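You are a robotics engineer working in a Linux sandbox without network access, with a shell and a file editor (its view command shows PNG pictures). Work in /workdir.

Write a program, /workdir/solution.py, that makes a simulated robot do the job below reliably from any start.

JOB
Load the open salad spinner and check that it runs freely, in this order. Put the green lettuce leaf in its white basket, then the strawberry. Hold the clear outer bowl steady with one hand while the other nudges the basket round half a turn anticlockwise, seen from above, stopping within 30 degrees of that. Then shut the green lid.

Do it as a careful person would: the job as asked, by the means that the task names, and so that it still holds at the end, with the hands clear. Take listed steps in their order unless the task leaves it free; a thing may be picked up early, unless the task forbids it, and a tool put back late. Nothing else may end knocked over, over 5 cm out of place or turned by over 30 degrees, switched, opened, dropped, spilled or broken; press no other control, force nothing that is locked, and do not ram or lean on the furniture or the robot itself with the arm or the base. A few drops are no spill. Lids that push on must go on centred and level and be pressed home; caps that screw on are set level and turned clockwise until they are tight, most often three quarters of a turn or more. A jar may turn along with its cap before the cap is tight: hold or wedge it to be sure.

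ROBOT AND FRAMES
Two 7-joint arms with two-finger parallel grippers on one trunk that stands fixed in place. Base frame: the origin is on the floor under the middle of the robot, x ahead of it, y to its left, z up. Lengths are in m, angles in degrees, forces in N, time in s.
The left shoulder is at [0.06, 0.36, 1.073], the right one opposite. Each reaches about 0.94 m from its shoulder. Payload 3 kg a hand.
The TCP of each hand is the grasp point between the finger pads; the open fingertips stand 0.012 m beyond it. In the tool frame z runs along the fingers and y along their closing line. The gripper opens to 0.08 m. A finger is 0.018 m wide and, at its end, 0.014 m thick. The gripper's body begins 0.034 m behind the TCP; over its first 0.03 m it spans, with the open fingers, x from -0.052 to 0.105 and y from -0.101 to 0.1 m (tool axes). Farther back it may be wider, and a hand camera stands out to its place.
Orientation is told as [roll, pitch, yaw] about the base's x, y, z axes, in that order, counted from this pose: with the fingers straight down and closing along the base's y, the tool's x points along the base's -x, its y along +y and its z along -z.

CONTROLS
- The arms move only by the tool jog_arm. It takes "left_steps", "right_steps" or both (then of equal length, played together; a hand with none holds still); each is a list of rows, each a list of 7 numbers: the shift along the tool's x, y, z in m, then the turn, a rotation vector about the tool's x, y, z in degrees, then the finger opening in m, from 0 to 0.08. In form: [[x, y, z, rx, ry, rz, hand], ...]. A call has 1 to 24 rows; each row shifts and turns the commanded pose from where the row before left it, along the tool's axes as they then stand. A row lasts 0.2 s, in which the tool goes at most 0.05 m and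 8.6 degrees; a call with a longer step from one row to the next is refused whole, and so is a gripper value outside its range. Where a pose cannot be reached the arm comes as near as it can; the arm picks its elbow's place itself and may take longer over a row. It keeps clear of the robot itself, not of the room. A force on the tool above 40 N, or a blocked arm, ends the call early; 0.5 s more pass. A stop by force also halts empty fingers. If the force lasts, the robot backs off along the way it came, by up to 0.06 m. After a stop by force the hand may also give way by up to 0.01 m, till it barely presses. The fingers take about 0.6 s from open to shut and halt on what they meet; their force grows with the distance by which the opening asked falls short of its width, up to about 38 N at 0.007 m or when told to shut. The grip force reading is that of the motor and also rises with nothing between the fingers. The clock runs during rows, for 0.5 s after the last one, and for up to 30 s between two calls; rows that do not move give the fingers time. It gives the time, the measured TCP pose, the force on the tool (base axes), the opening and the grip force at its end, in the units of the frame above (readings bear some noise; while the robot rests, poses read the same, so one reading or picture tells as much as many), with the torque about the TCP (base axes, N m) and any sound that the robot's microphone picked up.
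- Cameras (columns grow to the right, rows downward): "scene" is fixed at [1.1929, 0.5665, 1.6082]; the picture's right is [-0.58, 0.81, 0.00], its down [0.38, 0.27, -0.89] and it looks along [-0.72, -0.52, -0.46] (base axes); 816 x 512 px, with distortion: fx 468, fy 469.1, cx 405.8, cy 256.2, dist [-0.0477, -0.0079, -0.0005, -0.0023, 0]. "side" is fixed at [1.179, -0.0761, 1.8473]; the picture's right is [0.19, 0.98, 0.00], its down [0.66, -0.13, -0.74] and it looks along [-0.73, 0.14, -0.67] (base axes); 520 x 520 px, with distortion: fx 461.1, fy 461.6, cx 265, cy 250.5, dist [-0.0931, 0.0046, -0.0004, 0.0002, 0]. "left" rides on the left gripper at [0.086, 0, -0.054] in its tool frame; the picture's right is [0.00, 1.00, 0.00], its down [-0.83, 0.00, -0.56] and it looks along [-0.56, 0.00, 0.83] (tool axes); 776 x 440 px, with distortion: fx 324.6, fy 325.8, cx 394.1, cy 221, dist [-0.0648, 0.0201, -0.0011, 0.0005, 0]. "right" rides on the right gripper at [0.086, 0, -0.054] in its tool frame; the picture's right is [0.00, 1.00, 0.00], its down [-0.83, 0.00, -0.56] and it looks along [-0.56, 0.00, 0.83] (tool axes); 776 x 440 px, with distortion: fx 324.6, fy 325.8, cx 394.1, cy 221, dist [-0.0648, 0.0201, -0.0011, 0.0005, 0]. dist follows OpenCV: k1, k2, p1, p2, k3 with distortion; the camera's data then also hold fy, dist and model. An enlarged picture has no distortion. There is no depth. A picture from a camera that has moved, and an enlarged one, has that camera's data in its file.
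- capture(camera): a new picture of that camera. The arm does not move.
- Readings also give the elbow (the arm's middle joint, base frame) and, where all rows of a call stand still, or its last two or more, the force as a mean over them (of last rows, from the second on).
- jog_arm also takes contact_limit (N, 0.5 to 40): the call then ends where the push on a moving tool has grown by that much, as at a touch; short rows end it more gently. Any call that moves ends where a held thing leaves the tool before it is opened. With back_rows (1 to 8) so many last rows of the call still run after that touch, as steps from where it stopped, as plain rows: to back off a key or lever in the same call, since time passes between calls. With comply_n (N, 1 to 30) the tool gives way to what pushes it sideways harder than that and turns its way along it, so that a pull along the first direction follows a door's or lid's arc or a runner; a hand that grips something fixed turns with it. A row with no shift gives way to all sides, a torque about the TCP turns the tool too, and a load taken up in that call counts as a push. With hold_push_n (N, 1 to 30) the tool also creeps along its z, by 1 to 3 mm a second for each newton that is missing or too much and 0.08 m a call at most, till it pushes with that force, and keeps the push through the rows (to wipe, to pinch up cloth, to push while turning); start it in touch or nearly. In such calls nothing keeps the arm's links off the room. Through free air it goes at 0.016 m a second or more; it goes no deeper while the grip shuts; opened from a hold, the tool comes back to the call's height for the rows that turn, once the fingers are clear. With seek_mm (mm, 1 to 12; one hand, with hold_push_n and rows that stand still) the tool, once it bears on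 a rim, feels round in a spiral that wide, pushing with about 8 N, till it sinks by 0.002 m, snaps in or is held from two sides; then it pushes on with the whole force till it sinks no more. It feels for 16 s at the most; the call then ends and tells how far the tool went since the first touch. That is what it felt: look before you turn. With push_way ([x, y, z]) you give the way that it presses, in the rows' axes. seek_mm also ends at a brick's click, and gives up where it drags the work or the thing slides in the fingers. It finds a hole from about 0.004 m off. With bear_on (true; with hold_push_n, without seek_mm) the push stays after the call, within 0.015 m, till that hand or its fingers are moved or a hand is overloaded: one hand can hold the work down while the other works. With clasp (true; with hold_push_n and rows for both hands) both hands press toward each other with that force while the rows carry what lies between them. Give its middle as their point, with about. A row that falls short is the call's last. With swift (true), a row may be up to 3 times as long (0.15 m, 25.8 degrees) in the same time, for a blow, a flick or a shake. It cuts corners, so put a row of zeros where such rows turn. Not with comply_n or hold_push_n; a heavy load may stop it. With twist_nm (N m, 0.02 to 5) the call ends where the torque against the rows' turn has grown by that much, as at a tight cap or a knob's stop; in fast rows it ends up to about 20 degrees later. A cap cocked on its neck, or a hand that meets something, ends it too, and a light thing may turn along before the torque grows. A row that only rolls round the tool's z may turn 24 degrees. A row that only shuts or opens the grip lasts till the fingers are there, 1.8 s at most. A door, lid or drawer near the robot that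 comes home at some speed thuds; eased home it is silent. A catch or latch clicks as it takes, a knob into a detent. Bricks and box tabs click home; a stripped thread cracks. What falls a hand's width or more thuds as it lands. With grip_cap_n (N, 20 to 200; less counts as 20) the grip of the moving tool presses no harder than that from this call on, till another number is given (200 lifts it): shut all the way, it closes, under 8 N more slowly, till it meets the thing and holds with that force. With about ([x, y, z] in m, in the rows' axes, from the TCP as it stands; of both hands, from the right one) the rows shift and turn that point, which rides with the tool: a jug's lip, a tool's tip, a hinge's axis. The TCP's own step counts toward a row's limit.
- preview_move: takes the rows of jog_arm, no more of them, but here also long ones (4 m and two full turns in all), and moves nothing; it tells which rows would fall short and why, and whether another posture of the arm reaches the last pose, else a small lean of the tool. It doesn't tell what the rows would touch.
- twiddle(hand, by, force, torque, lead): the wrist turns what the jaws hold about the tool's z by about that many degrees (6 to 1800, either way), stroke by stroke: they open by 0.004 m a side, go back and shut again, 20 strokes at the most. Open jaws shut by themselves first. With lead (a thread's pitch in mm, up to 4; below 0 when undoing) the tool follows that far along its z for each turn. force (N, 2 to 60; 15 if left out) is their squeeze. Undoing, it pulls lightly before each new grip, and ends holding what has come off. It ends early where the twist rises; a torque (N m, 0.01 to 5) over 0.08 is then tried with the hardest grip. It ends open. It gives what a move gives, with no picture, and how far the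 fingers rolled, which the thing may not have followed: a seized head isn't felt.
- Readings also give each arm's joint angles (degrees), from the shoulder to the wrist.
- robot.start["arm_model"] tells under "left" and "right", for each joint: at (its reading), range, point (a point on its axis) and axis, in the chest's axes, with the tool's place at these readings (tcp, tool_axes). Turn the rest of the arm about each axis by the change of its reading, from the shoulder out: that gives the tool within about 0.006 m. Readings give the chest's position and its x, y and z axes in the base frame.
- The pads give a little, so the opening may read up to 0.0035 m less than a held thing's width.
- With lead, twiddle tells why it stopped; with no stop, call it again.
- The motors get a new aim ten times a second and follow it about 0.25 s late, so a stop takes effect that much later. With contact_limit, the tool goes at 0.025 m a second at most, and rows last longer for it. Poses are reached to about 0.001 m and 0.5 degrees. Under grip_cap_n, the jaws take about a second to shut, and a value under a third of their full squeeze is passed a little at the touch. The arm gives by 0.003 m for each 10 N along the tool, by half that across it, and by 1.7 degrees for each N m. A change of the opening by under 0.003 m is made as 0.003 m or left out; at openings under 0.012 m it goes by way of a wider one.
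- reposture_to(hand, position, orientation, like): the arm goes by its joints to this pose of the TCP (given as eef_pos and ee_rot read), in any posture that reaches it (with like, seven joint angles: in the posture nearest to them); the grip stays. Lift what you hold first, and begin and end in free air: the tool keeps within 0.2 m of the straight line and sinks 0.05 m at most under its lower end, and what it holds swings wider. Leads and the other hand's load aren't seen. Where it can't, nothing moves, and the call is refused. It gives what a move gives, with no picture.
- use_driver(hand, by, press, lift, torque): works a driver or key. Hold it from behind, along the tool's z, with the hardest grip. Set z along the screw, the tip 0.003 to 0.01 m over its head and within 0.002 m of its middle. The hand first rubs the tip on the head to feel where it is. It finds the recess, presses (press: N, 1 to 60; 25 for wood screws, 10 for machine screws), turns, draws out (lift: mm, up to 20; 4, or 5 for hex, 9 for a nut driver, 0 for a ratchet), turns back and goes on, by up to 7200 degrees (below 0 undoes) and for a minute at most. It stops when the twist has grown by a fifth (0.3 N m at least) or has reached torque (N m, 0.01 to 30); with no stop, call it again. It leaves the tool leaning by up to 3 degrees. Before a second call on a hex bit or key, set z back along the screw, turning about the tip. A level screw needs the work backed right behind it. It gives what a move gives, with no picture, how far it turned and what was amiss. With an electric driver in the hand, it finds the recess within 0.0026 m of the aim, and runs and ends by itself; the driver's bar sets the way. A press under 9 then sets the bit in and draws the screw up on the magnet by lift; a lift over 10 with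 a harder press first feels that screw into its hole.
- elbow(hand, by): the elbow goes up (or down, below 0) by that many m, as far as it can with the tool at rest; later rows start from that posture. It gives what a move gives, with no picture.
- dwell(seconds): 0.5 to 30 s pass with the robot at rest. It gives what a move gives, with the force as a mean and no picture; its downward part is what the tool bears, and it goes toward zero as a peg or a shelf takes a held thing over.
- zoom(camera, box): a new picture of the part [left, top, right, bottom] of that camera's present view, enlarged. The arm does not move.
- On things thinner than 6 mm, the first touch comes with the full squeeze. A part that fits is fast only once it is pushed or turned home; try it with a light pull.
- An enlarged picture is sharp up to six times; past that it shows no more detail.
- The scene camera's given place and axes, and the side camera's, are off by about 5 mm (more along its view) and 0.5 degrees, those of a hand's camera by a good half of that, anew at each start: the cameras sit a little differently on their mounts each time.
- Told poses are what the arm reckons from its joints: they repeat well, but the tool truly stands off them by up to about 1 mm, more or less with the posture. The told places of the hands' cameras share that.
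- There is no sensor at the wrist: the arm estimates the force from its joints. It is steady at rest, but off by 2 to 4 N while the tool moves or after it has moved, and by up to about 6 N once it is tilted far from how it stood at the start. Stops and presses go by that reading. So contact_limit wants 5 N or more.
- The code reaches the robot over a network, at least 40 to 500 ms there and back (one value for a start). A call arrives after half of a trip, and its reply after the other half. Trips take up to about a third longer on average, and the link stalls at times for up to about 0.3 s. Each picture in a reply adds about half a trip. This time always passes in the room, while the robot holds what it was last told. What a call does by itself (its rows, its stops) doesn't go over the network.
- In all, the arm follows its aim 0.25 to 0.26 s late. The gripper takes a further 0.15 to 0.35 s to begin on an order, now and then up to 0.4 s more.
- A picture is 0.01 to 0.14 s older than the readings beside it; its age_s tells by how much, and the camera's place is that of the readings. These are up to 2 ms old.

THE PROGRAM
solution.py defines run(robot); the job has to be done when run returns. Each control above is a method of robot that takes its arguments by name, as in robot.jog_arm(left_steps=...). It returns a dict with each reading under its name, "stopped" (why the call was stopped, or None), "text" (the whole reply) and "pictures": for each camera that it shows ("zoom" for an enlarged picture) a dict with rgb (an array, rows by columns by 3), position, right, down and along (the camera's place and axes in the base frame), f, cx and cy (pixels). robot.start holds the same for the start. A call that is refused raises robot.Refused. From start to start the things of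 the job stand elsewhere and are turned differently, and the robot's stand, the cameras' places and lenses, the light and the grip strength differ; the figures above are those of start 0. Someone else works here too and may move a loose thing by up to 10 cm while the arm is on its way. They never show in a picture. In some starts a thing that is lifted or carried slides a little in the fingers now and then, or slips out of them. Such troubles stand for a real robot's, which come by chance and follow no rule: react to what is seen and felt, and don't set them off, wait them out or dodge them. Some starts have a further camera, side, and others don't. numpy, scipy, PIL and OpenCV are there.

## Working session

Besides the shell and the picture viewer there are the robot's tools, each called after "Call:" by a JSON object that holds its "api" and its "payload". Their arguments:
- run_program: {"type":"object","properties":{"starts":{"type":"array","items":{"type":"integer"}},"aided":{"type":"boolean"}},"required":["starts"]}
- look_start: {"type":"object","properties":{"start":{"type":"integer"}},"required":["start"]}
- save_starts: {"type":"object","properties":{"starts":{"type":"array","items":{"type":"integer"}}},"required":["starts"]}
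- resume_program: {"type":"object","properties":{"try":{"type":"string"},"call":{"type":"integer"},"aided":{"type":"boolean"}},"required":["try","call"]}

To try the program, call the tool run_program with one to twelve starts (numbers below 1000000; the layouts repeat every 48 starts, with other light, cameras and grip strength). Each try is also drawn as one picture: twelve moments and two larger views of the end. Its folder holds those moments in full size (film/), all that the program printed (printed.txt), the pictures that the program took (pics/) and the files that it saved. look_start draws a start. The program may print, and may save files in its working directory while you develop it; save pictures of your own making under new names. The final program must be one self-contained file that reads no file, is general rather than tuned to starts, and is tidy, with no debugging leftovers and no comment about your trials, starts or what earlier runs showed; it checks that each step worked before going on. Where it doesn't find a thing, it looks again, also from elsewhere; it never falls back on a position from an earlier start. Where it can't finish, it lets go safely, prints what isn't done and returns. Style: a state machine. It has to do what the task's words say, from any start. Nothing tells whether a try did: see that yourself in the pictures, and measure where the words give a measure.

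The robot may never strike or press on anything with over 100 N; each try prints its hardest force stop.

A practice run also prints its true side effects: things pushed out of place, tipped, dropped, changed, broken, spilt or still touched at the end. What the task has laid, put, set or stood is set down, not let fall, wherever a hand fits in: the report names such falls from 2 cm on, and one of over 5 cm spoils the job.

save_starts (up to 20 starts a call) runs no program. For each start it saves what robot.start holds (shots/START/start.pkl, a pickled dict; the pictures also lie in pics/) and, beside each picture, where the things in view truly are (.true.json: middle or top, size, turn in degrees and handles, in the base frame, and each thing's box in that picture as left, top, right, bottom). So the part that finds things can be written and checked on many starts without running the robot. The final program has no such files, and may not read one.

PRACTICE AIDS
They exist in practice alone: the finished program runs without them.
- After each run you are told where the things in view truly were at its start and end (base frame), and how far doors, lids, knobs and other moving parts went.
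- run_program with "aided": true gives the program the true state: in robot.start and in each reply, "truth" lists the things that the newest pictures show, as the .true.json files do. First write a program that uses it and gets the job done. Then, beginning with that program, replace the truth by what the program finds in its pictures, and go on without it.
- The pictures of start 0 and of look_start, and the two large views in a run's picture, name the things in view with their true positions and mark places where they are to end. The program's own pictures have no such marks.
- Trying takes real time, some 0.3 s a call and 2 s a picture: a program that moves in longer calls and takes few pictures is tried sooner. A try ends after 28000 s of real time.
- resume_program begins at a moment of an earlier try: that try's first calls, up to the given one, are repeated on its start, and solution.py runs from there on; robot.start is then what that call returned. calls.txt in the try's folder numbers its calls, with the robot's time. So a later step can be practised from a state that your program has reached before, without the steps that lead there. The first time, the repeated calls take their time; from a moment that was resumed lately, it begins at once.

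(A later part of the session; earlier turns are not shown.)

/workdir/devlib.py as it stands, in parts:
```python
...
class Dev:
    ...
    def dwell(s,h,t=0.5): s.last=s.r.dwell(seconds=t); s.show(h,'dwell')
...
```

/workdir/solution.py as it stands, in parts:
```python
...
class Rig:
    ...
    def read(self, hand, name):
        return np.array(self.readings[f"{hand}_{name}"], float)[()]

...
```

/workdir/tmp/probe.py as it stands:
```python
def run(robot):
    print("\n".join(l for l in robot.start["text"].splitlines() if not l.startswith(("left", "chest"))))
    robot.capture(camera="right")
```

View /workdir/runs/078_start1123/film.png

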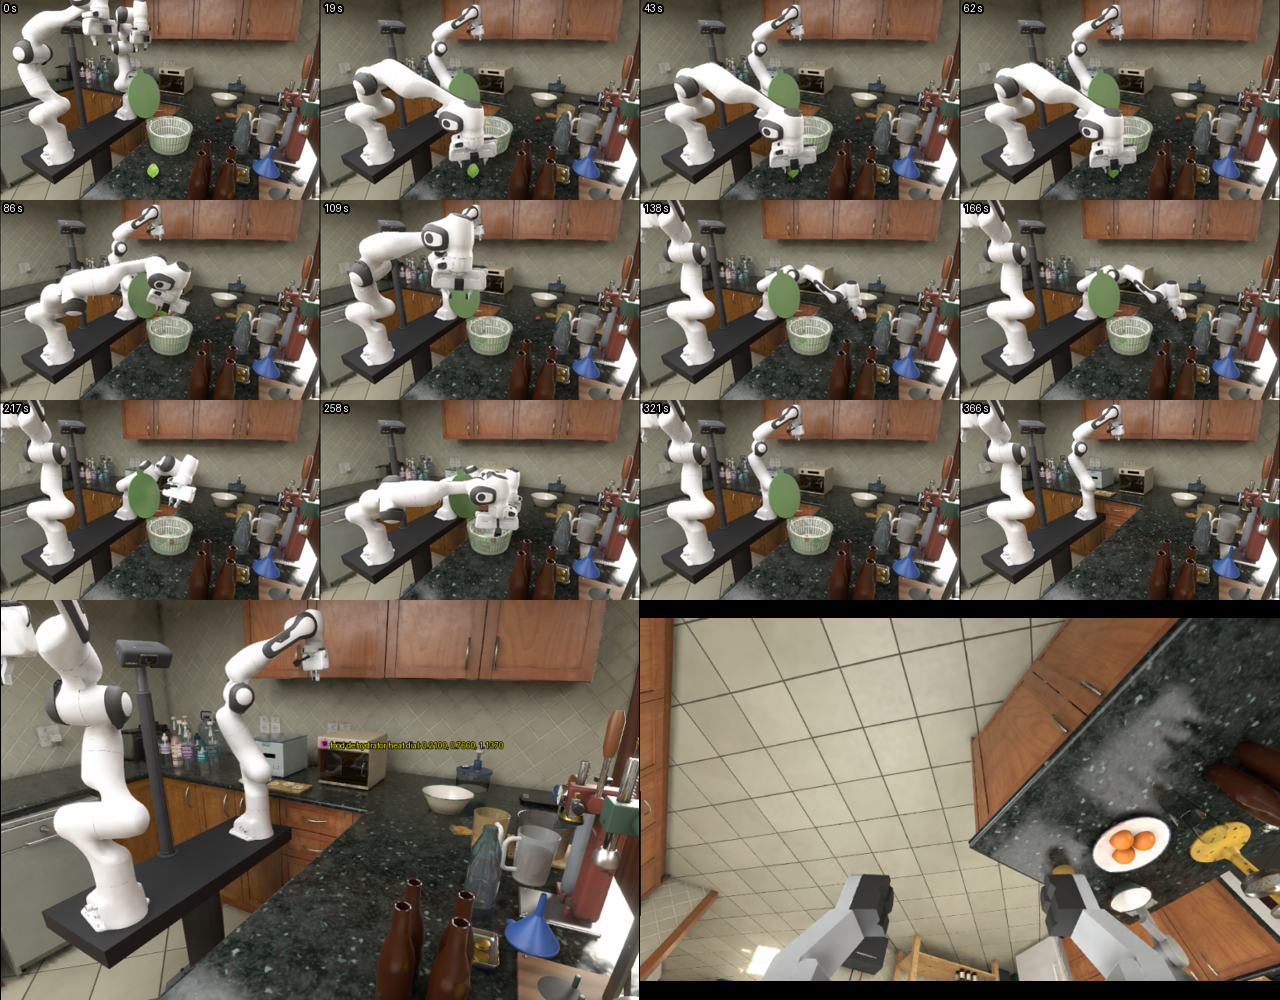

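```bash
cd /workdir; ls runs | cut -d_ -f1 | sort | uniq -c | tr '\n' ' '; echo; for d in $(grep -l "STATE shut" runs/*/printed.txt | tail -40); do echo "== $d"; awk '/STATE shut/{f=1} /STATE check_lid/{f=0} f' $d | grep -v "reposture\|repost" | tail -9 | cut -c1-200; done | tail -150
```

```text
      1 003       1 004       1 005       1 006       2 007       1 008       1 009       1 010       1 011       1 012       3 013       1 014       1 015       1 016       1 017       1 018       1 019       1 020       1 021       1 022       1 023       1 024       1 025       1 026       1 027       1 028       1 029       1 030       1 031       4 032       1 033       1 034       1 035       6 036       1 037       1 038       6 039       6 040       1 041       6 042       8 043       1 044       1 045       1 046       8 047      12 048       1 050       4 051      12 052      12 053       5 054       1 056       1 057      10 058       1 059       4 060       1 061      10 062       8 063      12 064      12 065       2 066      12 067      12 068      12 069       1 071       1 072       1 073       1 074       1 075       1 076       1 077      12 078       1 079       1 080       1 081       1 082       1 083       1 084 
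== runs/062_start654/printed.txt
       388.7 right jog_ar at [ 0.6395 -0.3391  1.2904] off [-0.6  0.2 -0.4] F [ 1.  -2.5  4.8] gap 0.0499/0.0480 4.1 N 
        truth leaf ([0.638, -0.082, 0.92], 104.0, 0) | strawberry ([0.601, -0.13, 0.93], -149.0, 44) | spinner ([0.626, -0.138, 0.964], -176.0, 0) | basket 174.4 | lid 104.9
       394.3 right jog_ar at [ 0.6215 -0.0877  1.2354] off [-0.2  0.6  0.6] F [ 3.4 -0.4  4.5] gap 0.0499/0.0480 3.8 N 
       398.1 right jog_ar at [0.6149 0.0017 1.0841] off [-0.1 -0.9 -0.4] F [-1.4 -1.8  1.4] gap 0.0502/0.0480 4.3 N 
        truth leaf ([0.636, -0.08, 0.92], 105.0, 0) | strawberry ([0.6, -0.129, 0.93], -148.0, 44) | spinner ([0.626, -0.136, 0.964], -175.0, 0) | lid 11.7
       399.7 right jog_ar at [0.6153 0.0037 1.0773] off [ 0.7 -5.2 53.4] F [ 1.  -1.1  1.7] gap 0.0499/0.0480 4.1 N stopped in row 4 (right hand): the force on the tool changed by as much as was asked
        truth leaf ([0.637, -0.08, 0.92], 105.0, 0) | strawberry ([0.6, -0.128, 0.93], -148.0, 44) | spinner ([0.626, -0.135, 0.964], -176.0, 0) | lid 10.2
       401.5 right jog_ar at [0.6153 0.0037 1.0773] off [0. 0. 0.] F [ 0.9 -1.1  3. ] gap 0.0621/0.0619 0.0 N  heard: thud
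       403.0 right jog_ar at [0.6149 0.0024 1.1282] off [-0.8 -0.1  0.9] F [-0.8  0.7  0.5] gap 0.0621/0.0619 0.1 N 
== runs/062_start702/printed.txt
       430.1 right jog_ar at [ 0.6389 -0.3323  1.2909] off [-0.3  0.2  0. ] F [ 1.6 -2.6  4.2] gap 0.0500/0.0480 19.7 N 
        truth leaf ([0.632, -0.084, 0.92], 99.0, 0) | strawberry ([0.608, -0.131, 0.93], -150.0, 44) | spinner ([0.627, -0.133, 0.964], -176.0, 0) | basket 172.4 | lid 104.8
       436.4 right jog_ar at [ 0.6238 -0.0811  1.2345] off [-0.5  0.1 -0.3] F [ 0.1 -4.5  2.4] gap 0.0500/0.0480 19.7 N 
       440.4 right jog_ar at [0.6189 0.009  1.0845] off [ 0.  -0.7 -0.1] F [-0.1 -3.9  2.6] gap 0.0500/0.0480 19.4 N 
        truth leaf ([0.632, -0.081, 0.92], 99.0, 0) | strawberry ([0.607, -0.129, 0.93], -150.0, 44) | spinner ([0.627, -0.131, 0.964], -177.0, 0) | basket 172.7 | lid 11.6
       445.9 right jog_ar at [0.6187 0.0153 1.0292] off [ 0.2 -0.7  5.2] F [ 0.4 -1.9  4. ] gap 0.0500/0.0480 19.9 N stopped in row 21 (right hand): the force on the tool changed by as much as was ask
        truth strawberry ([0.607, -0.128, 0.93], -150.0, 44) | lid -0.0
       448.0 right jog_ar at [0.6187 0.0152 1.0292] off [ 0.  -0.1  0. ] F [-0.2 -2.   2.5] gap 0.0618/0.0620 0.0 N 
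       449.6 right jog_ar at [0.6177 0.0188 1.0789] off [-0.7  0.5 -0.2] F [ 1.9 -1.7  0.9] gap 0.0618/0.0620 0.2 N 
== runs/062_start837/printed.txt
       408.5 left jog_ar at [0.6225 0.3985 1.2908] off [-0.3 -0.4 -0.1] F [-5.1 -5.8  1.5] gap 0.0543/0.0540 0.0 N 
       410.1 left jog_ar at [0.6226 0.3986 1.2908] off [-0.2 -0.3 -0.1] F [-5.4 -5.8  1.1] gap 0.0499/0.0480 20.1 N 
       415.7 left jog_ar at [0.6606 0.1483 1.236 ] off [ 0.  -1.7  1.2] F [-0.3 -6.6  5.1] gap 0.0499/0.0480 20.7 N 
       419.5 left jog_ar at [0.6739 0.0588 1.0847] off [-0.3 -1.2  0.1] F [ 1.1 -4.1  1.9] gap 0.0499/0.0480 20.6 N 
        truth leaf ([0.633, 0.16, 0.92], 33.0, 0) | strawberry ([0.683, 0.181, 0.93], 155.0, 26) | spinner ([0.653, 0.198, 0.964], 8.0, 0) | basket 176.4 | lid 11.6
       424.6 left jog_ar at [0.675  0.0546 1.0291] off [-0.2  0.9  5.1] F [-1.5 -0.9 -0.8] gap 0.0499/0.0480 19.8 N stopped in row 21 (left hand): the force on the tool changed by as much as was asked
        truth leaf ([0.632, 0.162, 0.92], 33.0, 0) | strawberry ([0.683, 0.183, 0.93], 155.0, 26) | spinner ([0.653, 0.2, 0.964], 9.0, 0) | lid -0.0
       426.1 left jog_ar at [0.675  0.0547 1.0291] off [0.  0.1 0. ] F [-0.8 -1.5 -1.1] gap 0.0619/0.0619 0.0 N 
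       427.5 left jog_ar at [0.6768 0.0465 1.0788] off [ 0.6 -0.5  0.3] F [-0.5 -1.1 -0.1] gap 0.0619/0.0619 0.1 N 
== runs/062_start885/printed.txt
       470.8 left jog_ar at [0.6227 0.3974 1.2908] off [ 0.   0.2 -0. ] F [-0.6  2.7  1. ] gap 0.0497/0.0480 20.2 N 
        truth leaf ([0.643, 0.148, 0.92], 47.0, 0) | spinner ([0.654, 0.199, 0.964], 9.0, 0)
       476.9 left jog_ar at [0.6617 0.1481 1.2353] off [ 0.1 -0.5  0.4] F [2.1 0.7 0. ] gap 0.0500/0.0480 20.6 N 
       481.6 left jog_ar at [0.6755 0.0595 1.0842] off [-0.1  0.9 -0.4] F [ 0.4  2.2 -2.1] gap 0.0500/0.0480 20.3 N 
        truth leaf ([0.642, 0.148, 0.92], 47.0, 0) | strawberry ([0.678, 0.162, 0.93], -57.0, 0) | spinner ([0.654, 0.198, 0.964], 9.0, 0) | basket 181.8 | lid 11.6
       487.3 left jog_ar at [0.6765 0.0531 1.0291] off [-0.1  0.8  5.1] F [-0.4  0.1 -2.2] gap 0.0500/0.0480 20.4 N stopped in row 21 (left hand): the force on the tool changed by as much as was asked
        truth lid 0.0
       489.4 left jog_ar at [0.6765 0.0526 1.0291] off [ 0.  -0.5  0. ] F [ 1.1 -0.1 -0.8] gap 0.0619/0.0620 0.0 N 
       491.7 left jog_ar at [0.6771 0.0478 1.0781] off [-0.1 -0.6 -0.8] F [ 0.2  0.1 -1. ] gap 0.0619/0.0620 0.1 N 
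== runs/062_start933/printed.txt
       571.1 left jog_ar at [0.6192 0.4018 1.2905] off [-0.3  0.4 -0.4] F [3.9 1.6 1.5] gap 0.0499/0.0480 19.2 N 
        truth leaf ([0.66, 0.152, 0.92], -61.0, 0) | basket 179.2
       576.7 left jog_ar at [0.6628 0.1538 1.2355] off [-0.4  0.3  0.8] F [0.9 1.5 1.3] gap 0.0499/0.0480 19.2 N 
       580.5 left jog_ar at [0.6789 0.0647 1.084 ] off [-0.2  0.8 -0.5] F [-0.7 -0.9  0.9] gap 0.0499/0.0480 19.3 N 
        truth leaf ([0.66, 0.153, 0.92], -61.0, 0) | strawberry ([0.695, 0.205, 0.93], 46.0, 26) | spinner ([0.655, 0.204, 0.964], 10.0, 0) | basket 178.9 | lid 11.5
       583.7 left jog_ar at [0.6797 0.0603 1.0545] off [-0.4  2.7 30.5] F [-1.1 -4.7 -2.8] gap 0.0499/0.0480 18.9 N stopped in row 12 (left hand): the force on the tool changed by as much as was asked
        truth leaf ([0.66, 0.153, 0.921], -61.0, 0) | lid 5.3
       585.5 left jog_ar at [0.6789 0.0606 1.0552] off [-0.8  0.3  0.7] F [-0.8 -2.2 -1.5] gap 0.0618/0.0619 0.0 N  heard: thud
       586.9 left jog_ar at [0.6795 0.0607 1.1043] off [-0.5  0.6 -0.2] F [-1.2 -0.8 -1.3] gap 0.0618/0.0619 0.0 N 
== runs/063_start674/printed.txt
       377.3 left jog_ar at [0.4618 0.0746 1.2908] off [-0.4 -0.5 -0. ] F [1.1 0.3 3. ] gap 0.0499/0.0480 18.6 N 
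        truth leaf ([0.668, 0.193, 0.92], -101.0, 0) | strawberry ([0.68, 0.142, 0.93], -44.0, 0) | spinner ([0.644, 0.161, 0.964], 115.0, 0) | basket 181.7 | lid 104.8
       383.7 left jog_ar at [0.69  0.182 1.234] off [-0.1  0.3 -0.8] F [-1.6  2.1  0.3] gap 0.0499/0.0480 18.2 N 
       387.9 left jog_ar at [0.772  0.2203 1.0835] off [-0.7  0.  -1.1] F [-3.7 -1.1  0.8] gap 0.0499/0.0480 18.2 N 
        truth leaf ([0.672, 0.194, 0.92], -101.0, 0) | strawberry ([0.684, 0.144, 0.93], -44.0, 0) | spinner ([0.649, 0.162, 0.964], 115.0, 0) | basket 181.8 | lid 11.3
       393.7 left jog_ar at [0.7776 0.2224 1.0307] off [-0.8 -0.6  6.7] F [ 1.8 -0.3  1.2] gap 0.0499/0.0480 18.3 N stopped in row 21 (left hand): the force on the tool changed by as much as was asked
        truth strawberry ([0.685, 0.144, 0.93], -44.0, 0) | spinner ([0.649, 0.163, 0.964], 115.0, 0) | lid -0.0
       396.6 left jog_ar at [0.7775 0.2224 1.0306] off [-0.1  0.  -0.1] F [ 1.3 -0.1  1.1] gap 0.0618/0.0619 0.2 N 
       398.4 left jog_ar at [0.7753 0.2218 1.0804] off [-0.1  0.2 -0.2] F [0.4 1.  2.9] gap 0.0618/0.0619 0.0 N 
== runs/063_start678/printed.txt
       330.4 right jog_ar at [ 0.5915 -0.2484  1.2914] off [ 0.3 -0.1  0.5] F [-2.5  0.1 -1.7] gap 0.0549/0.0540 0.0 N 
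       332.6 right jog_ar at [ 0.5917 -0.2484  1.2914] off [ 0.5 -0.1  0.5] F [-2.7  0.2 -1.8] gap 0.0500/0.0480 18.8 N 
       338.3 right jog_ar at [0.6266 0.0016 1.2349] off [-0.3  0.8  0.1] F [0.5 0.2 2.7] gap 0.0500/0.0480 19.0 N 
       342.2 right jog_ar at [0.6401 0.0909 1.084 ] off [ 0.4 -0.1 -0.5] F [-1.4  0.6  1.1] gap 0.0500/0.0480 19.1 N 
        truth leaf ([0.618, -0.025, 0.92], 58.0, 0) | strawberry ([0.59, -0.075, 0.93], -110.0, 48) | lid 11.3
       347.3 right jog_ar at [0.6408 0.0957 1.0305] off [ 0.2 -1.6  6.5] F [2.1 0.  2.3] gap 0.0500/0.0480 19.0 N stopped in row 21 (right hand): the force on the tool changed by as much as was asked;
        truth leaf ([0.618, -0.027, 0.92], 57.0, 0) | strawberry ([0.59, -0.076, 0.93], -110.0, 48) | spinner ([0.62, -0.048, 0.964], 172.0, 0) | lid -0.0
       349.2 right jog_ar at [0.6403 0.0965 1.0304] off [-0.5  0.8 -0.1] F [ 3.5 -0.3 -0.6] gap 0.0619/0.0620 0.0 N 
       350.7 right jog_ar at [0.6384 0.0819 1.0784] off [-0.3  0.8  0.1] F [-1.4 -0.9 -1.7] gap 0.0619/0.0620 0.1 N 
== runs/063_start685/printed.txt
       312.1 right jog_ar at [ 0.7914 -0.27    1.2911] off [-0.4 -0.3  0.2] F [-7.2 -5.2 -1.8] gap 0.0502/0.0480 5.6 N 
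        truth leaf ([0.756, -0.09, 0.92], -4.0, 0) | basket 182.1 | lid 104.9
       317.7 right jog_ar at [ 0.7811 -0.0191  1.2342] off [ 0.1 -0.8 -0.6] F [-3.6 -4.6 -2.6] gap 0.0503/0.0480 20.4 N 
       321.4 right jog_ar at [0.7772 0.0739 1.0841] off [ 0.2  1.1 -0.5] F [-2.   2.1 -1.2] gap 0.0502/0.0480 19.8 N 
        truth leaf ([0.756, -0.086, 0.92], -4.0, 0) | strawberry ([0.794, -0.027, 0.93], 81.0, 0) | spinner ([0.782, -0.066, 0.964], -178.0, 0) | basket 182.8 | lid 11.2
       326.4 right jog_ar at [0.777  0.0777 1.0318] off [ 0.2 -1.4  7.8] F [-0.7 -0.2 -1.5] gap 0.0500/0.0480 19.5 N stopped in row 21 (right hand): the force on the tool changed by as much as was ask
        truth leaf ([0.755, -0.088, 0.92], -4.0, 0) | strawberry ([0.793, -0.029, 0.93], 81.0, 0) | spinner ([0.781, -0.068, 0.964], -179.0, 0) | lid -0.0
       328.2 right jog_ar at [0.7766 0.0785 1.0319] off [-0.4  0.8  0.1] F [-1.5 -1.  -1.2] gap 0.0621/0.0620 0.1 N 
       329.6 right jog_ar at [0.7736 0.0539 1.076 ] off [-0.6 -0.2  0.2] F [-1.8 -0.6 -1. ] gap 0.0621/0.0620 0.1 N 
== runs/063_start696/printed.txt
       346.1 right jog_ar at [ 0.6285 -0.1604  1.2913] off [-0.1 -0.   0.4] F [-3.2 -0.9  0.3] gap 0.0499/0.0480 16.5 N 
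        truth strawberry ([0.65, 0.062, 0.93], 40.0, 0) | basket 180.3
       351.7 right jog_ar at [0.6133 0.0912 1.2343] off [-0.2  0.3 -0.5] F [ 1.8  0.  -0.7] gap 0.0499/0.0480 17.1 N 
       355.6 right jog_ar at [0.6085 0.1808 1.0847] off [ 0.3 -1.   0.2] F [ 0.6 -0.5 -0.9] gap 0.0499/0.0480 16.9 N 
        truth leaf ([0.582, 0.046, 0.92], -140.0, 0) | strawberry ([0.65, 0.064, 0.93], 40.0, 0) | spinner ([0.617, 0.041, 0.964], -177.0, 0) | lid 12.0
       361.0 right jog_ar at [0.6081 0.1874 1.0277] off [ 0.3 -0.7  3.7] F [-0.3  1.6  0.1] gap 0.0499/0.0480 16.6 N stopped in row 21 (right hand): the force on the tool changed by as much as was ask
        truth basket 180.4 | lid -0.0
       363.0 right jog_ar at [0.6081 0.1874 1.0277] off [0. 0. 0.] F [-0.7  1.7  0.1] gap 0.0619/0.0619 0.1 N 
       364.4 right jog_ar at [0.6088 0.1685 1.0738] off [-0.1 -0.2 -0.3] F [-0.9  0.1 -2.3] gap 0.0619/0.0619 0.0 N 
== runs/063_start733/printed.txt
       341.6 right jog_ar at [ 0.7908 -0.2763  1.2909] off [-0.2 -0.1  0. ] F [-4.6  0.5 -4.7] gap 0.0500/0.0480 16.6 N 
        truth basket 185.8
       347.2 right jog_ar at [ 0.7759 -0.0245  1.2357] off [0.1 0.6 0.9] F [-3.3  2.9  2.3] gap 0.0502/0.0480 17.3 N 
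       351.1 right jog_ar at [0.7709 0.0666 1.0837] off [ 0.5  0.7 -0.9] F [-2.2  3.1  1.6] gap 0.0503/0.0480 18.2 N 
        truth leaf ([0.76, -0.093, 0.921], 10.0, 0) | strawberry ([0.788, -0.031, 0.931], 88.0, 0) | spinner ([0.78, -0.073, 0.964], -177.0, 0) | basket 186.0 | lid 11.3
       356.2 right jog_ar at [0.7709 0.0705 1.0307] off [ 0.9 -1.6  6.7] F [-0.9 -0.3  3.6] gap 0.0502/0.0480 18.0 N stopped in row 21 (right hand): the force on the tool changed by as much as was ask
        truth leaf ([0.758, -0.095, 0.92], 10.0, 0) | strawberry ([0.788, -0.033, 0.93], 87.0, 0) | spinner ([0.779, -0.075, 0.964], -177.0, 0) | basket 185.9 | lid -0.0
       358.0 right jog_ar at [0.7698 0.0711 1.0308] off [-1.1  0.6  0.1] F [-2.  -0.1  2.5] gap 0.0622/0.0622 0.0 N 
       359.5 right jog_ar at [0.7672 0.0495 1.0754] off [-0.3  0.8 -0.2] F [-2.   1.7  0.1] gap 0.0622/0.0622 0.1 N 
== runs/063_start744/printed.txt
       383.9 right jog_ar at [ 0.6301 -0.1608  1.2909] off [-0.4 -0.1  0. ] F [ 2.2 -6.9  1.6] gap 0.0502/0.0480 5.1 N 
        truth leaf ([0.585, 0.061, 0.92], -171.0, 0) | spinner ([0.618, 0.042, 0.964], -177.0, 0) | basket 176.2
       389.8 right jog_ar at [0.6133 0.0911 1.2344] off [-0.1  0.8 -0.4] F [ 4.4 -3.   1.4] gap 0.0502/0.0480 5.1 N 
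       393.9 right jog_ar at [0.607  0.1803 1.0839] off [-0.2 -1.  -0.7] F [ 0.2 -4.   0.6] gap 0.0502/0.0480 5.3 N 
        truth leaf ([0.583, 0.062, 0.92], -171.0, 0) | strawberry ([0.641, 0.08, 0.93], 59.0, 0) | spinner ([0.617, 0.042, 0.964], -176.0, 0) | lid 11.5
       399.3 right jog_ar at [0.607  0.1868 1.0296] off [ 0.3 -0.7  5.6] F [ 0.3 -2.3  1.1] gap 0.0502/0.0480 6.0 N stopped in row 21 (right hand): the force on the tool changed by as much as was aske
        truth leaf ([0.583, 0.063, 0.92], -171.0, 0) | strawberry ([0.641, 0.081, 0.93], 59.0, 0) | spinner ([0.617, 0.043, 0.964], -176.0, 0) | lid -0.0
       401.6 right jog_ar at [0.607  0.1868 1.0296] off [0. 0. 0.] F [ 0.1 -2.1  1.4] gap 0.0619/0.0622 0.1 N 
       403.2 right jog_ar at [0.606  0.1842 1.0795] off [-0.8 -0.1 -0. ] F [-1.8 -1.1  1.7] gap 0.0619/0.0622 0.1 N 
== runs/063_start750/printed.txt
       398.2 right jog_ar at [ 0.6364 -0.3348  1.2909] off [-0.6 -0.5  0. ] F [0.6 0.3 1.1] gap 0.0536/0.0540 0.0 N 
       400.1 right jog_ar at [ 0.6365 -0.3349  1.2909] off [-0.5 -0.6  0. ] F [0.8 0.3 1.1] gap 0.0500/0.0480 20.9 N 
       406.2 right jog_ar at [ 0.6223 -0.0829  1.2354] off [-0.2  0.1  0.6] F [2.8 0.2 1.1] gap 0.0500/0.0480 21.0 N 
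       410.2 right jog_ar at [0.6168 0.0075 1.0848] off [-0.3 -0.4  0.2] F [ 1.1 -1.   1.5] gap 0.0500/0.0480 21.3 N 
        truth leaf ([0.599, -0.088, 0.92], 134.0, 0) | strawberry ([0.605, -0.132, 0.93], -131.0, 44) | spinner ([0.625, -0.131, 0.964], -176.0, 0) | basket 181.4 | lid 11.8
       416.0 right jog_ar at [0.6169 0.0137 1.029 ] off [ 0.1 -0.5  5. ] F [ 3.2 -0.4  0.1] gap 0.0498/0.0480 20.9 N stopped in row 21 (right hand): the force on the tool changed by as much as was ask
        truth leaf ([0.599, -0.088, 0.92], 133.0, 0) | lid -0.0
       418.2 right jog_ar at [0.617  0.0136 1.029 ] off [ 0.1 -0.1  0. ] F [ 3.  -0.9 -0.3] gap 0.0619/0.0618 0.0 N 
       420.5 right jog_ar at [0.6162 0.022  1.0781] off [ 0.3  0.1 -0.2] F [ 2.5 -0.7 -2. ] gap 0.0619/0.0618 0.1 N 
== runs/063_start981/printed.txt
       418.4 left jog_ar at [0.6216 0.3977 1.2909] off [-0.3  0.3  0.1] F [0.2 2.7 0. ] gap 0.0537/0.0540 0.1 N 
       420.3 left jog_ar at [0.6216 0.3977 1.2909] off [-0.3  0.3  0.1] F [0.4 2.6 0. ] gap 0.0500/0.0480 17.6 N 
       426.1 left jog_ar at [0.6605 0.1487 1.2351] off [-0.1 -0.   0.4] F [1.9 3.5 1.1] gap 0.0500/0.0480 18.8 N 
       430.0 left jog_ar at [0.6741 0.0585 1.0841] off [-0.5 -0.3 -0.4] F [-2.7  1.3 -2.5] gap 0.0500/0.0480 17.7 N 
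        truth leaf ([0.623, 0.2, 0.921], -12.0, 0) | strawberry ([0.673, 0.176, 0.929], -129.0, 88) | spinner ([0.654, 0.198, 0.964], 9.0, 0) | basket 179.7 | lid 11.7
       432.7 left jog_ar at [0.6753 0.0563 1.0656] off [-0.3  3.8 41.6] F [-3.8  1.9 -2. ] gap 0.0500/0.0480 18.0 N stopped in row 8 (left hand): the force on the tool changed by as much as was asked;
        truth leaf ([0.624, 0.201, 0.92], -12.0, 0) | strawberry ([0.673, 0.177, 0.929], -129.0, 88) | spinner ([0.654, 0.199, 0.964], 9.0, 0) | basket 179.8 | lid 7.8
       434.4 left jog_ar at [0.6743 0.0572 1.0658] off [-1.   0.9  0.2] F [-0.9  2.9 -0.3] gap 0.0620/0.0620 0.1 N  heard: thud
       435.9 left jog_ar at [0.6718 0.0791 1.1103] off [-0.2  0.7 -0. ] F [-1.6  0.1 -1.3] gap 0.0620/0.0620 0.0 N 
== runs/066_start1007/printed.txt
       298.2 left jog_ar at [0.8601 0.0205 1.2912] off [0.1 0.1 0.3] F [-1.8  0.5 -1.1] gap 0.0498/0.0480 19.6 N 
        truth strawberry ([0.687, 0.039, 0.93], 47.0, 26) | basket 178.5
       304.3 left jog_ar at [0.6092 0.0205 1.2341] off [ 0.9  0.1 -0.6] F [ 4.   0.8 -4.3] gap 0.0501/0.0480 19.8 N 
       308.3 left jog_ar at [0.5183 0.0209 1.0846] off [1.  0.6 0. ] F [ 1.8  1.4 -2.3] gap 0.0498/0.0480 19.7 N 
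        truth leaf ([0.621, -0.007, 0.92], 12.0, 0) | strawberry ([0.684, 0.038, 0.93], 47.0, 26) | spinner ([0.656, 0.019, 0.964], -91.0, 0) | basket 178.4 | lid 11.3
       313.8 left jog_ar at [0.5125 0.0207 1.0317] off [1.6 0.4 7.7] F [-1.9 -0.2  1. ] gap 0.0498/0.0480 19.2 N stopped in row 21 (left hand): the force on the tool changed by as much as was asked; t
        truth strawberry ([0.683, 0.038, 0.93], 47.0, 26) | spinner ([0.655, 0.019, 0.964], -90.0, 0) | lid -0.0
       315.9 left jog_ar at [0.5116 0.0198 1.0319] off [-0.9 -0.9  0.2] F [-1.5  1.2  0.5] gap 0.0618/0.0618 0.0 N 
       317.6 left jog_ar at [0.4617 0.0207 1.0354] off [-0.9 -0.3  0.6] F [-1.4 -0.3 -1.6] gap 0.0618/0.0618 0.2 N 
== runs/066_start1018/printed.txt
       351.8 right jog_ar at [0.5201 0.1376 1.2909] off [-0.3 -0.3  0.1] F [ 0.4 -1.1  1.1] gap 0.0500/0.0480 5.0 N 
        truth leaf ([0.649, -0.066, 0.92], -69.0, 0) | strawberry ([0.618, -0.043, 0.93], 21.0, 0) | spinner ([0.642, -0.022, 0.964], 37.0, 0) | basket 184.6 | lid 104.9
       357.4 right jog_ar at [ 0.6723 -0.0635  1.2352] off [ 0.5 -0.3  0.4] F [3.3 3.1 1.2] gap 0.0500/0.0480 5.6 N 
       361.2 right jog_ar at [ 0.7264 -0.136   1.0842] off [-0.2 -0.  -0.3] F [ 0.5 -0.4  2.4] gap 0.0500/0.0480 5.8 N 
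        truth leaf ([0.649, -0.068, 0.92], -70.0, 0) | strawberry ([0.618, -0.044, 0.93], 20.0, 0) | spinner ([0.643, -0.024, 0.964], 36.0, 0) | lid 11.8
       366.1 right jog_ar at [ 0.7297 -0.1403  1.0279] off [-0.7  0.7  3.9] F [-0.8  2.2  4.2] gap 0.0500/0.0480 5.4 N stopped in row 21 (right hand): the force on the tool changed by as much as was a
        truth lid -0.0
       367.8 right jog_ar at [ 0.7301 -0.1412  1.0279] off [ 0.4 -0.9  0. ] F [0.2 1.1 3. ] gap 0.0620/0.0620 0.1 N 
       369.2 right jog_ar at [ 0.7276 -0.1387  1.0772] off [ 0.9 -0.7 -0.6] F [ 3.   2.3 -0.7] gap 0.0620/0.0620 0.0 N 
```

```bash
cd /workdir; echo "runs with shut logs: $(grep -l 'STATE shut' runs/*/printed.txt | wc -l)"; for d in $(grep -l "STATE shut" runs/*/printed.txt); do awk '/STATE shut/{f=1} /STATE check_lid/{f=0} f' $d | grep -q thud && echo $d $(awk '/STATE shut/{f=1} /STATE check_lid/{f=0} f' $d | grep -o "lid -\?[0-9.]*$" | tail -1); done
cat > tmp/x1.py <<'EOF'
import numpy as np
from scipy.spatial.transform import Rotation
FD = np.diag([-1.0, 1.0, -1.0])
H = "right"
def show(robot, r, tag):
    t = robot.capture(camera="scene").get("truth", [])
    out = []
    for th in t:
        if "spinner" in th["name"] or th["name"] in ("strawberry", "lettuce leaf"):
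            if "top" in th: continue
            out.append("%s %s" % (th["name"].split()[-1], th.get("now", (th.get("centre"), th.get("yaw"), th.get("tilt")))))
    print(tag, r["time_s"], r[H + "_eef_pos"], "F", r[H + "_wrist_force"], "T", r[H + "_torque"], r[H + "_finger_gap"], r[H + "_grasp_force"], (r["stopped"] or "")[:30], [l for l in r["text"].splitlines() if "heard" in l])
    print("     ", " | ".join(out))
def rot(r):
    return Rotation.from_euler("xyz", r[H + "_ee_rot"], degrees=True).as_matrix() @ FD
def run(robot):
    r = robot.start
    show(robot, r, "start")
    R = rot(r)
    z = r[H + "_eef_pos"][2]
    for k in range(4):
        z = r[H + "_eef_pos"][2]
        n = int((z - 1.024) / 0.003) + 1
        d = (np.array([0, 0, (1.024 - z) / n]) @ R).round(4).tolist()
        r = robot.jog_arm(right_steps=[d + [0, 0, 0, 0.048]] * n, contact_limit=6)
        show(robot, r, "down")
        if r[H + "_eef_pos"][2] < 1.034: break
    r = robot.jog_arm(right_steps=[[0] * 6 + [0.062]] * 3)
    show(robot, r, "open")
    for k in range(4):
        r = robot.dwell(seconds=1)
        show(robot, r, "dwell")
    r = robot.jog_arm(right_steps=[[0, 0, -0.0125, 0, 0, 0, 0.062]] * 4)
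    show(robot, r, "out")
    r = robot.dwell(seconds=5)
    show(robot, r, "dwell")
EOF
cp tmp/x1.py solution.py
```

```text
runs with shut logs: 85
runs/009_start23/printed.txt
runs/013_start1/printed.txt lid 47.5
runs/032_start2/printed.txt lid 1.9
runs/036_start1/printed.txt lid 8.8
runs/036_start7/printed.txt lid 36.5
runs/039_start4/printed.txt lid 8.4
runs/040_start12/printed.txt lid 7.5
runs/040_start14/printed.txt lid 9.2
runs/042_start23/printed.txt lid -0.0
runs/043_start49/printed.txt lid -0.0
runs/043_start53/printed.txt lid -0.0
runs/043_start54/printed.txt lid 6.2
runs/043_start55/printed.txt lid 28.7
runs/047_start100/printed.txt lid 9.3
runs/047_start96/printed.txt lid 9.6
runs/051_start30/printed.txt lid 6.0
runs/051_start76/printed.txt lid 8.1
runs/051_start78/printed.txt lid 6.6
runs/054_start487/printed.txt lid 29.0
runs/058_start493/printed.txt lid 9.5
runs/058_start549/printed.txt lid 7.0
runs/060_start789/printed.txt lid 5.2
runs/062_start637/printed.txt lid 10.8
runs/062_start648/printed.txt lid 7.4
runs/062_start654/printed.txt lid 10.2
runs/062_start933/printed.txt lid 5.3
runs/063_start981/printed.txt lid 7.8
runs/066_start1018/printed.txt lid -0.0
```

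Call:
{"api": "resume_program", "payload": {"try": "runs/078_start1123", "call": 162, "aided": true}}

```text
start 1123: the program ran to its end; ended at 372 s after 17 calls; force stops 0; side effects: spinner tipped; spinner on the floor; spinner was pushed out of place; picture: runs/085_start1123/film.png
truly, at the start (base frame, m): lettuce leaf middle [0.727, -0.334, 0.904], turned -152.0 degrees; salad spinner basket top [0.703, -0.113, 0.916], turned 81.0 degrees; strawberry middle [0.887, 0.343, 0.914], turned -41.0 degrees; salad spinner middle [0.696, -0.112, 0.964], turned 81.0 degrees; salad spinner basket middle [0.703, -0.113, 0.947], turned to -0.0 degrees (shut 0.0, open 360.0); salad spinner lid middle [0.532, -0.085, 1.158], turned to 105.0 degrees (shut 0.0, open 105.0); salad spinner crank middle [0.497, -0.079, 1.103], turned to 0.0 degrees (shut 0.0, open 360.0)
truly, at the end (base frame, m): lettuce leaf middle [0.436, -0.14, 0.028], turned 128.0 degrees; strawberry middle [0.432, -0.186, 0.034], turned 160.0 degrees; salad spinner middle [0.443, -0.131, 0.108], turned 141.0 degrees; salad spinner basket middle [0.456, -0.118, 0.11], turned to 178.5 degrees (shut 0.0, open 360.0); salad spinner lid middle [0.419, -0.189, 0.126], turned to 0.1 degrees (shut 0.0, open 105.0); plain brew bottle middle [0.95, -0.345, 1.014], turned -90.0 degrees; crown cap middle [1.038, -0.167, 0.908], turned 90.0 degrees; soda carafe middle [1.061, -0.03, 0.995], turned -90.0 degrees; crown cap middle [1.038, -0.213, 0.908], turned 90.0 degrees; crown cap tin middle [1.061, -0.19, 0.91], turned 94.0 degrees; crown cap middle [1.084, -0.167, 0.908], turned 90.0 degrees; plain brew bottle middle [1.035, -0.345, 1.014], turned -90.0 degrees; crown cap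 middle [1.084, -0.213, 0.908], turned 90.0 degrees; plain brew bottle middle [0.95, -0.42, 1.014], turned -90.0 degrees; soda carafe middle [1.061, 0.08, 0.995], turned -90.0 degrees; plain brew bottle middle [1.035, -0.42, 1.014], turned -90.0 degrees
truly, parts that move: salad spinner basket turns from 0 (shut) to 360 (open) degrees: -0 at the start, -0 to -0 on the way, -0 at the end; salad spinner lid turns from 0 (shut) to 105 (open) degrees: 105 at the start, -0 to 105 on the way, 0.1 at the end; salad spinner crank turns from 0 (shut) to 360 (open) degrees: 0 at the start, -41.6 to 86.1 on the way, -41.6 at the end; salad spinner basket turns from 0 (shut) to 360 (open) degrees: 181.7 at the start, 181.7 to 181.7 on the way, 181.7 at the end; food dehydrator heat dial turns from 0 (shut) to 180 (open) degrees: 0 at the start, 0 to 0 on the way, 0 at the end; salad spinner basket turns from 0 (shut) to 360 (open) degrees: 181.6 at the start, 181.6 to 181.6 on the way, 181.6 at the end; salad spinner basket turns from 0 (shut) to 360 (open) degrees: 181.3 at the start, 181.3 to 181.3 on the way, 181.3 at the end; salad spinner basket turns from 0 (shut) to 360 (open) degrees: 181.3 at the start, 181.3 to 181.3 on the way, 181.3 at the end
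start 346.2 [0.84, -0.13, 1.0541] F [5.4, 1.0, 1.5] T [-0.55, 0.26, 0.31] 0.05 20.6 stopped in row 13 (right hand) []
      leaf ([0.747, -0.103, 0.924], 14.0, 1) | strawberry ([0.683, -0.104, 0.933], 160.0, 103) | spinner ([0.696, -0.11, 0.966], 82.0, 1) | basket 181.3 | lid 5.1 | crank 0.4
down 349.9 [0.8401, -0.1285, 1.025] F [4.7, 0.3, 2.1] T [-0.58, 0.37, 0.56] 0.05 20.0  []
      leaf ([0.743, -0.103, 0.921], 14.0, 0) | strawberry ([0.68, -0.104, 0.931], 161.0, 102) | spinner ([0.694, -0.11, 0.964], 83.0, 0) | basket 181.3 | lid -0.0 | crank 0.4
open 352.2 [0.8411, -0.1296, 1.025] F [1.8, 1.7, 0.8] T [-0.11, -0.01, 0.33] 0.0621 1.1  []
      leaf ([0.723, -0.079, 0.924], 31.0, 3) | strawberry ([0.66, -0.096, 0.938], -157.0, 96) | spinner ([0.679, -0.093, 0.968], 75.0, 2) | basket 196.9 | lid 0.0 | crank 29.5
dwell 354.7 [0.841, -0.1295, 1.0251] F [0.0, -0.2, 0.4] T [0.03, -0.06, 0.4] 0.0619 0.1  []
      leaf ([0.697, -0.049, 0.923], 56.0, 2) | strawberry ([0.656, -0.066, 0.934], -135.0, 100) | spinner ([0.674, -0.071, 0.967], 80.0, 2) | basket 187.5 | lid 0.2 | crank 50.9
dwell 357.1 [0.841, -0.1295, 1.0251] F [-0.1, -0.1, 0.4] T [0.02, -0.05, 0.39] 0.0619 0.0  []
      leaf ([0.657, -0.026, 0.923], 77.0, 1) | strawberry ([0.628, -0.056, 0.933], -142.0, 103) | spinner ([0.659, -0.064, 0.966], 84.0, 1) | basket 191.5 | lid -0.0 | crank 48.6
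dwell 359.6 [0.841, -0.1295, 1.0251] F [-0.1, -0.2, 0.5] T [0.04, -0.05, 0.39] 0.0619 0.0  []
      leaf ([0.654, 0.008, 0.924], 67.0, 2) | strawberry ([0.621, -0.018, 0.933], -146.0, 102) | spinner ([0.645, -0.041, 0.966], 76.0, 1) | basket 189.3 | lid 0.1 | crank 29.8
dwell 362.0 [0.841, -0.1295, 1.0251] F [-0.1, -0.2, 0.5] T [0.05, -0.05, 0.4] 0.0619 0.1  []
      leaf ([0.639, -0.002, 0.927], 50.0, 3) | strawberry ([0.596, -0.009, 0.935], 169.0, 103) | spinner ([0.606, -0.04, 0.968], 68.0, 3) | basket 195.3 | lid 0.0 | crank 39.8
out 364.3 [0.8322, -0.1326, 1.0742] F [2.5, -0.6, -0.1] T [0.0, 0.31, 0.05] 0.0619 0.1  []
      leaf ([0.595, 0.005, 0.928], 76.0, 5) | strawberry ([0.52, -0.004, 0.932], 141.0, 105) | spinner ([0.565, -0.035, 0.968], 68.0, 5) | basket 199.8 | lid 0.0 | crank -41.6
dwell 370.8 [0.8322, -0.1327, 1.0742] F [2.3, 0.1, -0.1] T [-0.07, 0.26, 0.03] 0.0619 0.0  ['heard: thud, thud']
      leaf ([0.431, -0.133, 0.028], 130.0, 16) | strawberry ([0.424, -0.179, 0.033], 153.0, 144) | spinner ([0.443, -0.127, 0.108], 140.0, 79) | basket 173.0 | lid 0.0
```

```bash
cd /workdir; cp tmp/final_078.py solution.py
```

```text
(no output)
```

```bash
cd /workdir; cp tmp/probe.py solution.py; sed -i 's/startswith(("left", "chest"))/startswith(("chest",))/' solution.py
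```

```text
(no output)
```

Call:
{"api": "resume_program", "payload": {"try": "runs/078_start1141", "call": 143, "aided": true}}

```text
start 1141: the program ran to its end; ended at 286 s after 1 calls; force stops 0; side effects: spinner lid is still touched; picture: runs/086_start1141/film.png
truly, at the start (base frame, m): lettuce leaf middle [0.597, -0.357, 0.904], turned 132.0 degrees; salad spinner basket top [0.694, -0.115, 0.916], turned 179.0 degrees; strawberry middle [0.833, 0.346, 0.914], turned -141.0 degrees; salad spinner middle [0.694, -0.123, 0.964], turned 179.0 degrees; salad spinner basket middle [0.694, -0.115, 0.947], turned to -0.0 degrees (shut 0.0, open 360.0); salad spinner lid middle [0.69, -0.288, 1.158], turned to 105.0 degrees (shut 0.0, open 105.0); salad spinner crank middle [0.69, -0.324, 1.103], turned to -0.0 degrees (shut 0.0, open 360.0)
truly, at the end (base frame, m): lettuce leaf middle [0.659, -0.11, 0.92], turned -22.0 degrees; salad spinner basket top [0.697, -0.114, 0.916], turned 0.0 degrees; strawberry middle [0.703, -0.101, 0.933], turned -154.0 degrees; salad spinner middle [0.696, -0.121, 0.964], turned 178.0 degrees; salad spinner basket middle [0.697, -0.114, 0.947], turned to 181.7 degrees (shut 0.0, open 360.0); salad spinner lid middle [0.697, -0.112, 1.033], turned to 1.7 degrees (shut 0.0, open 105.0); salad spinner crank middle [0.695, -0.157, 1.08], turned to 0.0 degrees (shut 0.0, open 360.0); crown cap middle [0.936, -0.017, 0.908], turned 90.0 degrees; crown cap middle [0.936, -0.063, 0.908], turned 90.0 degrees; soda carafe middle [0.959, 0.12, 0.995], turned -90.0 degrees; crown cap tin middle [0.959, -0.04, 0.91], turned 94.0 degrees; plain brew bottle middle [0.9, -0.195, 1.014], turned -90.0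 degrees; crown cap middle [0.982, -0.017, 0.908], turned 90.0 degrees; crown cap middle [0.982, -0.063, 0.908], turned 90.0 degrees; soda carafe middle [0.959, 0.23, 0.995], turned -90.0 degrees; plain brew bottle middle [0.9, -0.27, 1.014], turned -90.0 degrees
truly, parts that move: salad spinner basket turns from 0 (shut) to 360 (open) degrees: -0 at the start, -0.2 to -0 on the way, -0.2 at the end; salad spinner lid turns from 0 (shut) to 105 (open) degrees: 105 at the start, 1.7 to 105 on the way, 1.7 at the end; salad spinner crank turns from 0 (shut) to 360 (open) degrees: -0 at the start, -0 to -0 on the way, 0 at the end; cutlery top drawer slides from 0 (shut) to 380 (open) mm: 0 at the start, 0 to 0 on the way, 0 at the end; soda maker vent button slides from 0 (shut) to 3 (open) mm: -0 at the start, -0 to -0 on the way, -0 at the end; cutlery second drawer slides from 0 (shut) to 380 (open) mm: 0 at the start, 0 to 0 on the way, 0 at the end; salad spinner basket turns from 0 (shut) to 360 (open) degrees: -0.2 at the start, -0.2 to -0.2 on the way, -0.2 at the end; salad spinner basket turns from 0 (shut) to 360 (open) degrees: -0.2 at the start, -0.4 to 181 on the way, 181 at the end
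time_s: 286.0
left_eef_pos: [0.2382, 0.6141, 1.4671]
left_ee_rot: [0.1, -1.0, 55.0]
left_wrist_force: [-0.7, 0.8, 1.9]
left_torque: [-0.02, -0.01, 0.07]
left_finger_gap: 0.015
left_grasp_force: 0.0
left_joint angles: [-54.4, -24.9, -0.3, 81.9, -0.3, 122.0, 0.2]
left_elbow: [0.0259, 0.3129, 1.3942]
right_eef_pos: [0.7007, 0.0241, 1.0381]
right_ee_rot: [-0.1, 25.0, -91.6]
right_wrist_force: [1.8, 0.0, -1.8]
right_torque: [0.01, 0.09, 0.01]
right_finger_gap: 0.05
right_grasp_force: 19.8
right_joint angles: [21.4, 31.5, 6.8, 83.3, 22.5, 55.2, 107.2]
right_elbow: [0.2749, -0.265, 1.2989]
right joints allow a turn about the tool's z of: [10.0, -350.0]
stopped in row 18 (right hand): the force on the tool changed by as much as was asked; the commanded pose now lies on the row's line, as far along as the tool got
```

```bash
cd /workdir; cp tmp/final_078.py solution.py
```

```text
(no output)
```

```bash
cd /workdir; python - <<'EOF'
s=open('tmp/x1.py').read()
head=s[:s.index('def run(robot):')]
open('tmp/xhead.py','w').write(head)
open('solution.py','w').write(head+'''
def run(robot):
    r = robot.start
    show(robot, r, "start")
    R = rot(r)
    r = robot.jog_arm(right_steps=[(np.array([0, 0, -0.003]) @ R).round(4).tolist() + [0, 0, 0, 0.048]] * 4)
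    show(robot, r, "down")
    r = robot.dwell(seconds=3)
    show(robot, r, "dwell")
    for g in (0.051, 0.054, 0.062):
        r = robot.jog_arm(right_steps=[[0] * 6 + [g]] * 3)
        show(robot, r, "open")
        r = robot.dwell(seconds=1)
        show(robot, r, "dwell")
    for k in range(4):
        show(robot, r, "again")
''')
EOF
```

```text
(no output)
```

Call:
{"api": "resume_program", "payload": {"try": "runs/078_start1141", "call": 143, "aided": true}}

```text
start 1141: the program ran to its end; ended at 304 s after 21 calls; force stops 0; side effects: none; picture: runs/087_start1141/film.png
truly, at the start (base frame, m): lettuce leaf middle [0.597, -0.357, 0.904], turned 132.0 degrees; salad spinner basket top [0.694, -0.115, 0.916], turned 179.0 degrees; strawberry middle [0.833, 0.346, 0.914], turned -141.0 degrees; salad spinner middle [0.694, -0.123, 0.964], turned 179.0 degrees; salad spinner basket middle [0.694, -0.115, 0.947], turned to -0.0 degrees (shut 0.0, open 360.0); salad spinner lid middle [0.69, -0.288, 1.158], turned to 105.0 degrees (shut 0.0, open 105.0); salad spinner crank middle [0.69, -0.324, 1.103], turned to -0.0 degrees (shut 0.0, open 360.0)
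truly, at the end (base frame, m): lettuce leaf middle [0.659, -0.11, 0.92], turned -22.0 degrees; salad spinner basket top [0.697, -0.114, 0.916], turned 0.0 degrees; strawberry middle [0.703, -0.101, 0.933], turned -154.0 degrees; salad spinner middle [0.696, -0.121, 0.964], turned 178.0 degrees; salad spinner basket middle [0.697, -0.114, 0.947], turned to 181.7 degrees (shut 0.0, open 360.0); salad spinner lid middle [0.697, -0.112, 1.029], turned to -0.0 degrees (shut 0.0, open 105.0); salad spinner crank middle [0.695, -0.155, 1.077], turned to 0.0 degrees (shut 0.0, open 360.0); crown cap middle [0.936, -0.017, 0.908], turned 90.0 degrees; crown cap middle [0.936, -0.063, 0.908], turned 90.0 degrees; soda carafe middle [0.959, 0.12, 0.995], turned -90.0 degrees; crown cap tin middle [0.959, -0.04, 0.91], turned 94.0 degrees; plain brew bottle middle [0.9, -0.195, 1.014], turned -90.0 degrees; crown cap middle [0.982, -0.017, 0.908], turned 90.0 degrees; crown cap middle [0.982, -0.063, 0.908], turned 90.0 degrees; soda carafe middle [0.959, 0.23, 0.995], turned -90.0 degrees; plain brew bottle middle [0.9, -0.27, 1.014], turned -90.0 degrees
truly, parts that move: salad spinner basket turns from 0 (shut) to 360 (open) degrees: -0 at the start, -0 to -0 on the way, -0 at the end; salad spinner lid turns from 0 (shut) to 105 (open) degrees: 105 at the start, -0 to 105 on the way, -0 at the end; salad spinner crank turns from 0 (shut) to 360 (open) degrees: -0 at the start, -0 to -0 on the way, 0 at the end; salad spinner basket turns from 0 (shut) to 360 (open) degrees: 181.7 at the start, 181.7 to 181.7 on the way, 181.7 at the end; salad spinner basket turns from 0 (shut) to 360 (open) degrees: 181.7 at the start, 181.7 to 181.7 on the way, 181.7 at the end
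.0, 58) | spinner ([0.696, -0.121, 0.964], 178.0, 0) | basket 181.7 | lid -0.0 | crank 0.0
dwell 295.7 [0.7008, 0.0242, 1.029] F [1.6, 0.8, 0.9] T [-0.07, 0.03, 0.23] 0.051 0.1  []
      leaf ([0.659, -0.11, 0.92], -22.0, 0) | strawberry ([0.703, -0.101, 0.933], -154.0, 58) | spinner ([0.696, -0.121, 0.964], 178.0, 0) | basket 181.7 | lid -0.0 | crank 0.0
open 297.2 [0.7008, 0.0242, 1.029] F [1.6, 0.7, 0.8] T [-0.07, 0.03, 0.23] 0.0541 0.1  []
      leaf ([0.659, -0.11, 0.92], -22.0, 0) | strawberry ([0.703, -0.101, 0.933], -154.0, 58) | spinner ([0.696, -0.121, 0.964], 178.0, 0) | basket 181.7 | lid -0.0 | crank 0.0
dwell 299.0 [0.7008, 0.0242, 1.029] F [1.4, 0.8, 0.8] T [-0.07, 0.02, 0.21] 0.0541 0.0  []
      leaf ([0.659, -0.11, 0.92], -22.0, 0) | strawberry ([0.703, -0.101, 0.933], -154.0, 58) | spinner ([0.696, -0.121, 0.964], 178.0, 0) | basket 181.7 | lid -0.0 | crank 0.0
open 300.7 [0.7008, 0.0242, 1.029] F [1.6, 0.7, 0.9] T [-0.08, 0.03, 0.22] 0.0619 0.0  []
      leaf ([0.659, -0.11, 0.92], -22.0, 0) | strawberry ([0.703, -0.101, 0.933], -154.0, 58) | spinner ([0.696, -0.121, 0.964], 178.0, 0) | basket 181.7 | lid -0.0 | crank 0.0
dwell 302.6 [0.7008, 0.0242, 1.029] F [1.6, 0.8, 1.0] T [-0.09, 0.02, 0.22] 0.0619 0.0  []
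      leaf ([0.659, -0.11, 0.92], -22.0, 0) | strawberry ([0.703, -0.101, 0.933], -154.0, 58) | spinner ([0.696, -0.121, 0.964], 178.0, 0) | basket 181.7 | lid -0.0 | crank 0.0
again 302.6 [0.7008, 0.0242, 1.029] F [1.6, 0.8, 1.0] T [-0.09, 0.02, 0.22] 0.0619 0.0  []
      leaf ([0.659, -0.11, 0.92], -22.0, 0) | strawberry ([0.703, -0.101, 0.933], -154.0, 58) | spinner ([0.696, -0.121, 0.964], 178.0, 0) | basket 181.7 | lid -0.0 | crank 0.0
again 302.6 [0.7008, 0.0242, 1.029] F [1.6, 0.8, 1.0] T [-0.09, 0.02, 0.22] 0.0619 0.0  []
      leaf ([0.659, -0.11, 0.92], -22.0, 0) | strawberry ([0.703, -0.101, 0.933], -154.0, 58) | spinner ([0.696, -0.121, 0.964], 178.0, 0) | basket 181.7 | lid -0.0 | crank 0.0
again 302.6 [0.7008, 0.0242, 1.029] F [1.6, 0.8, 1.0] T [-0.09, 0.02, 0.22] 0.0619 0.0  []
      leaf ([0.659, -0.11, 0.92], -22.0, 0) | strawberry ([0.703, -0.101, 0.933], -154.0, 58) | spinner ([0.696, -0.121, 0.964], 178.0, 0) | basket 181.7 | lid -0.0 | crank 0.0
again 302.6 [0.7008, 0.0242, 1.029] F [1.6, 0.8, 1.0] T [-0.09, 0.02, 0.22] 0.0619 0.0  []
      leaf ([0.659, -0.11, 0.92], -22.0, 0) | strawberry ([0.703, -0.101, 0.933], -154.0, 58) | spinner ([0.696, -0.121, 0.964], 178.0, 0) | basket 181.7 | lid -0.0 | crank 0.0
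```

```bash
cd /workdir; cp tmp/final_078.py solution.py
```

```text
(no output)
```

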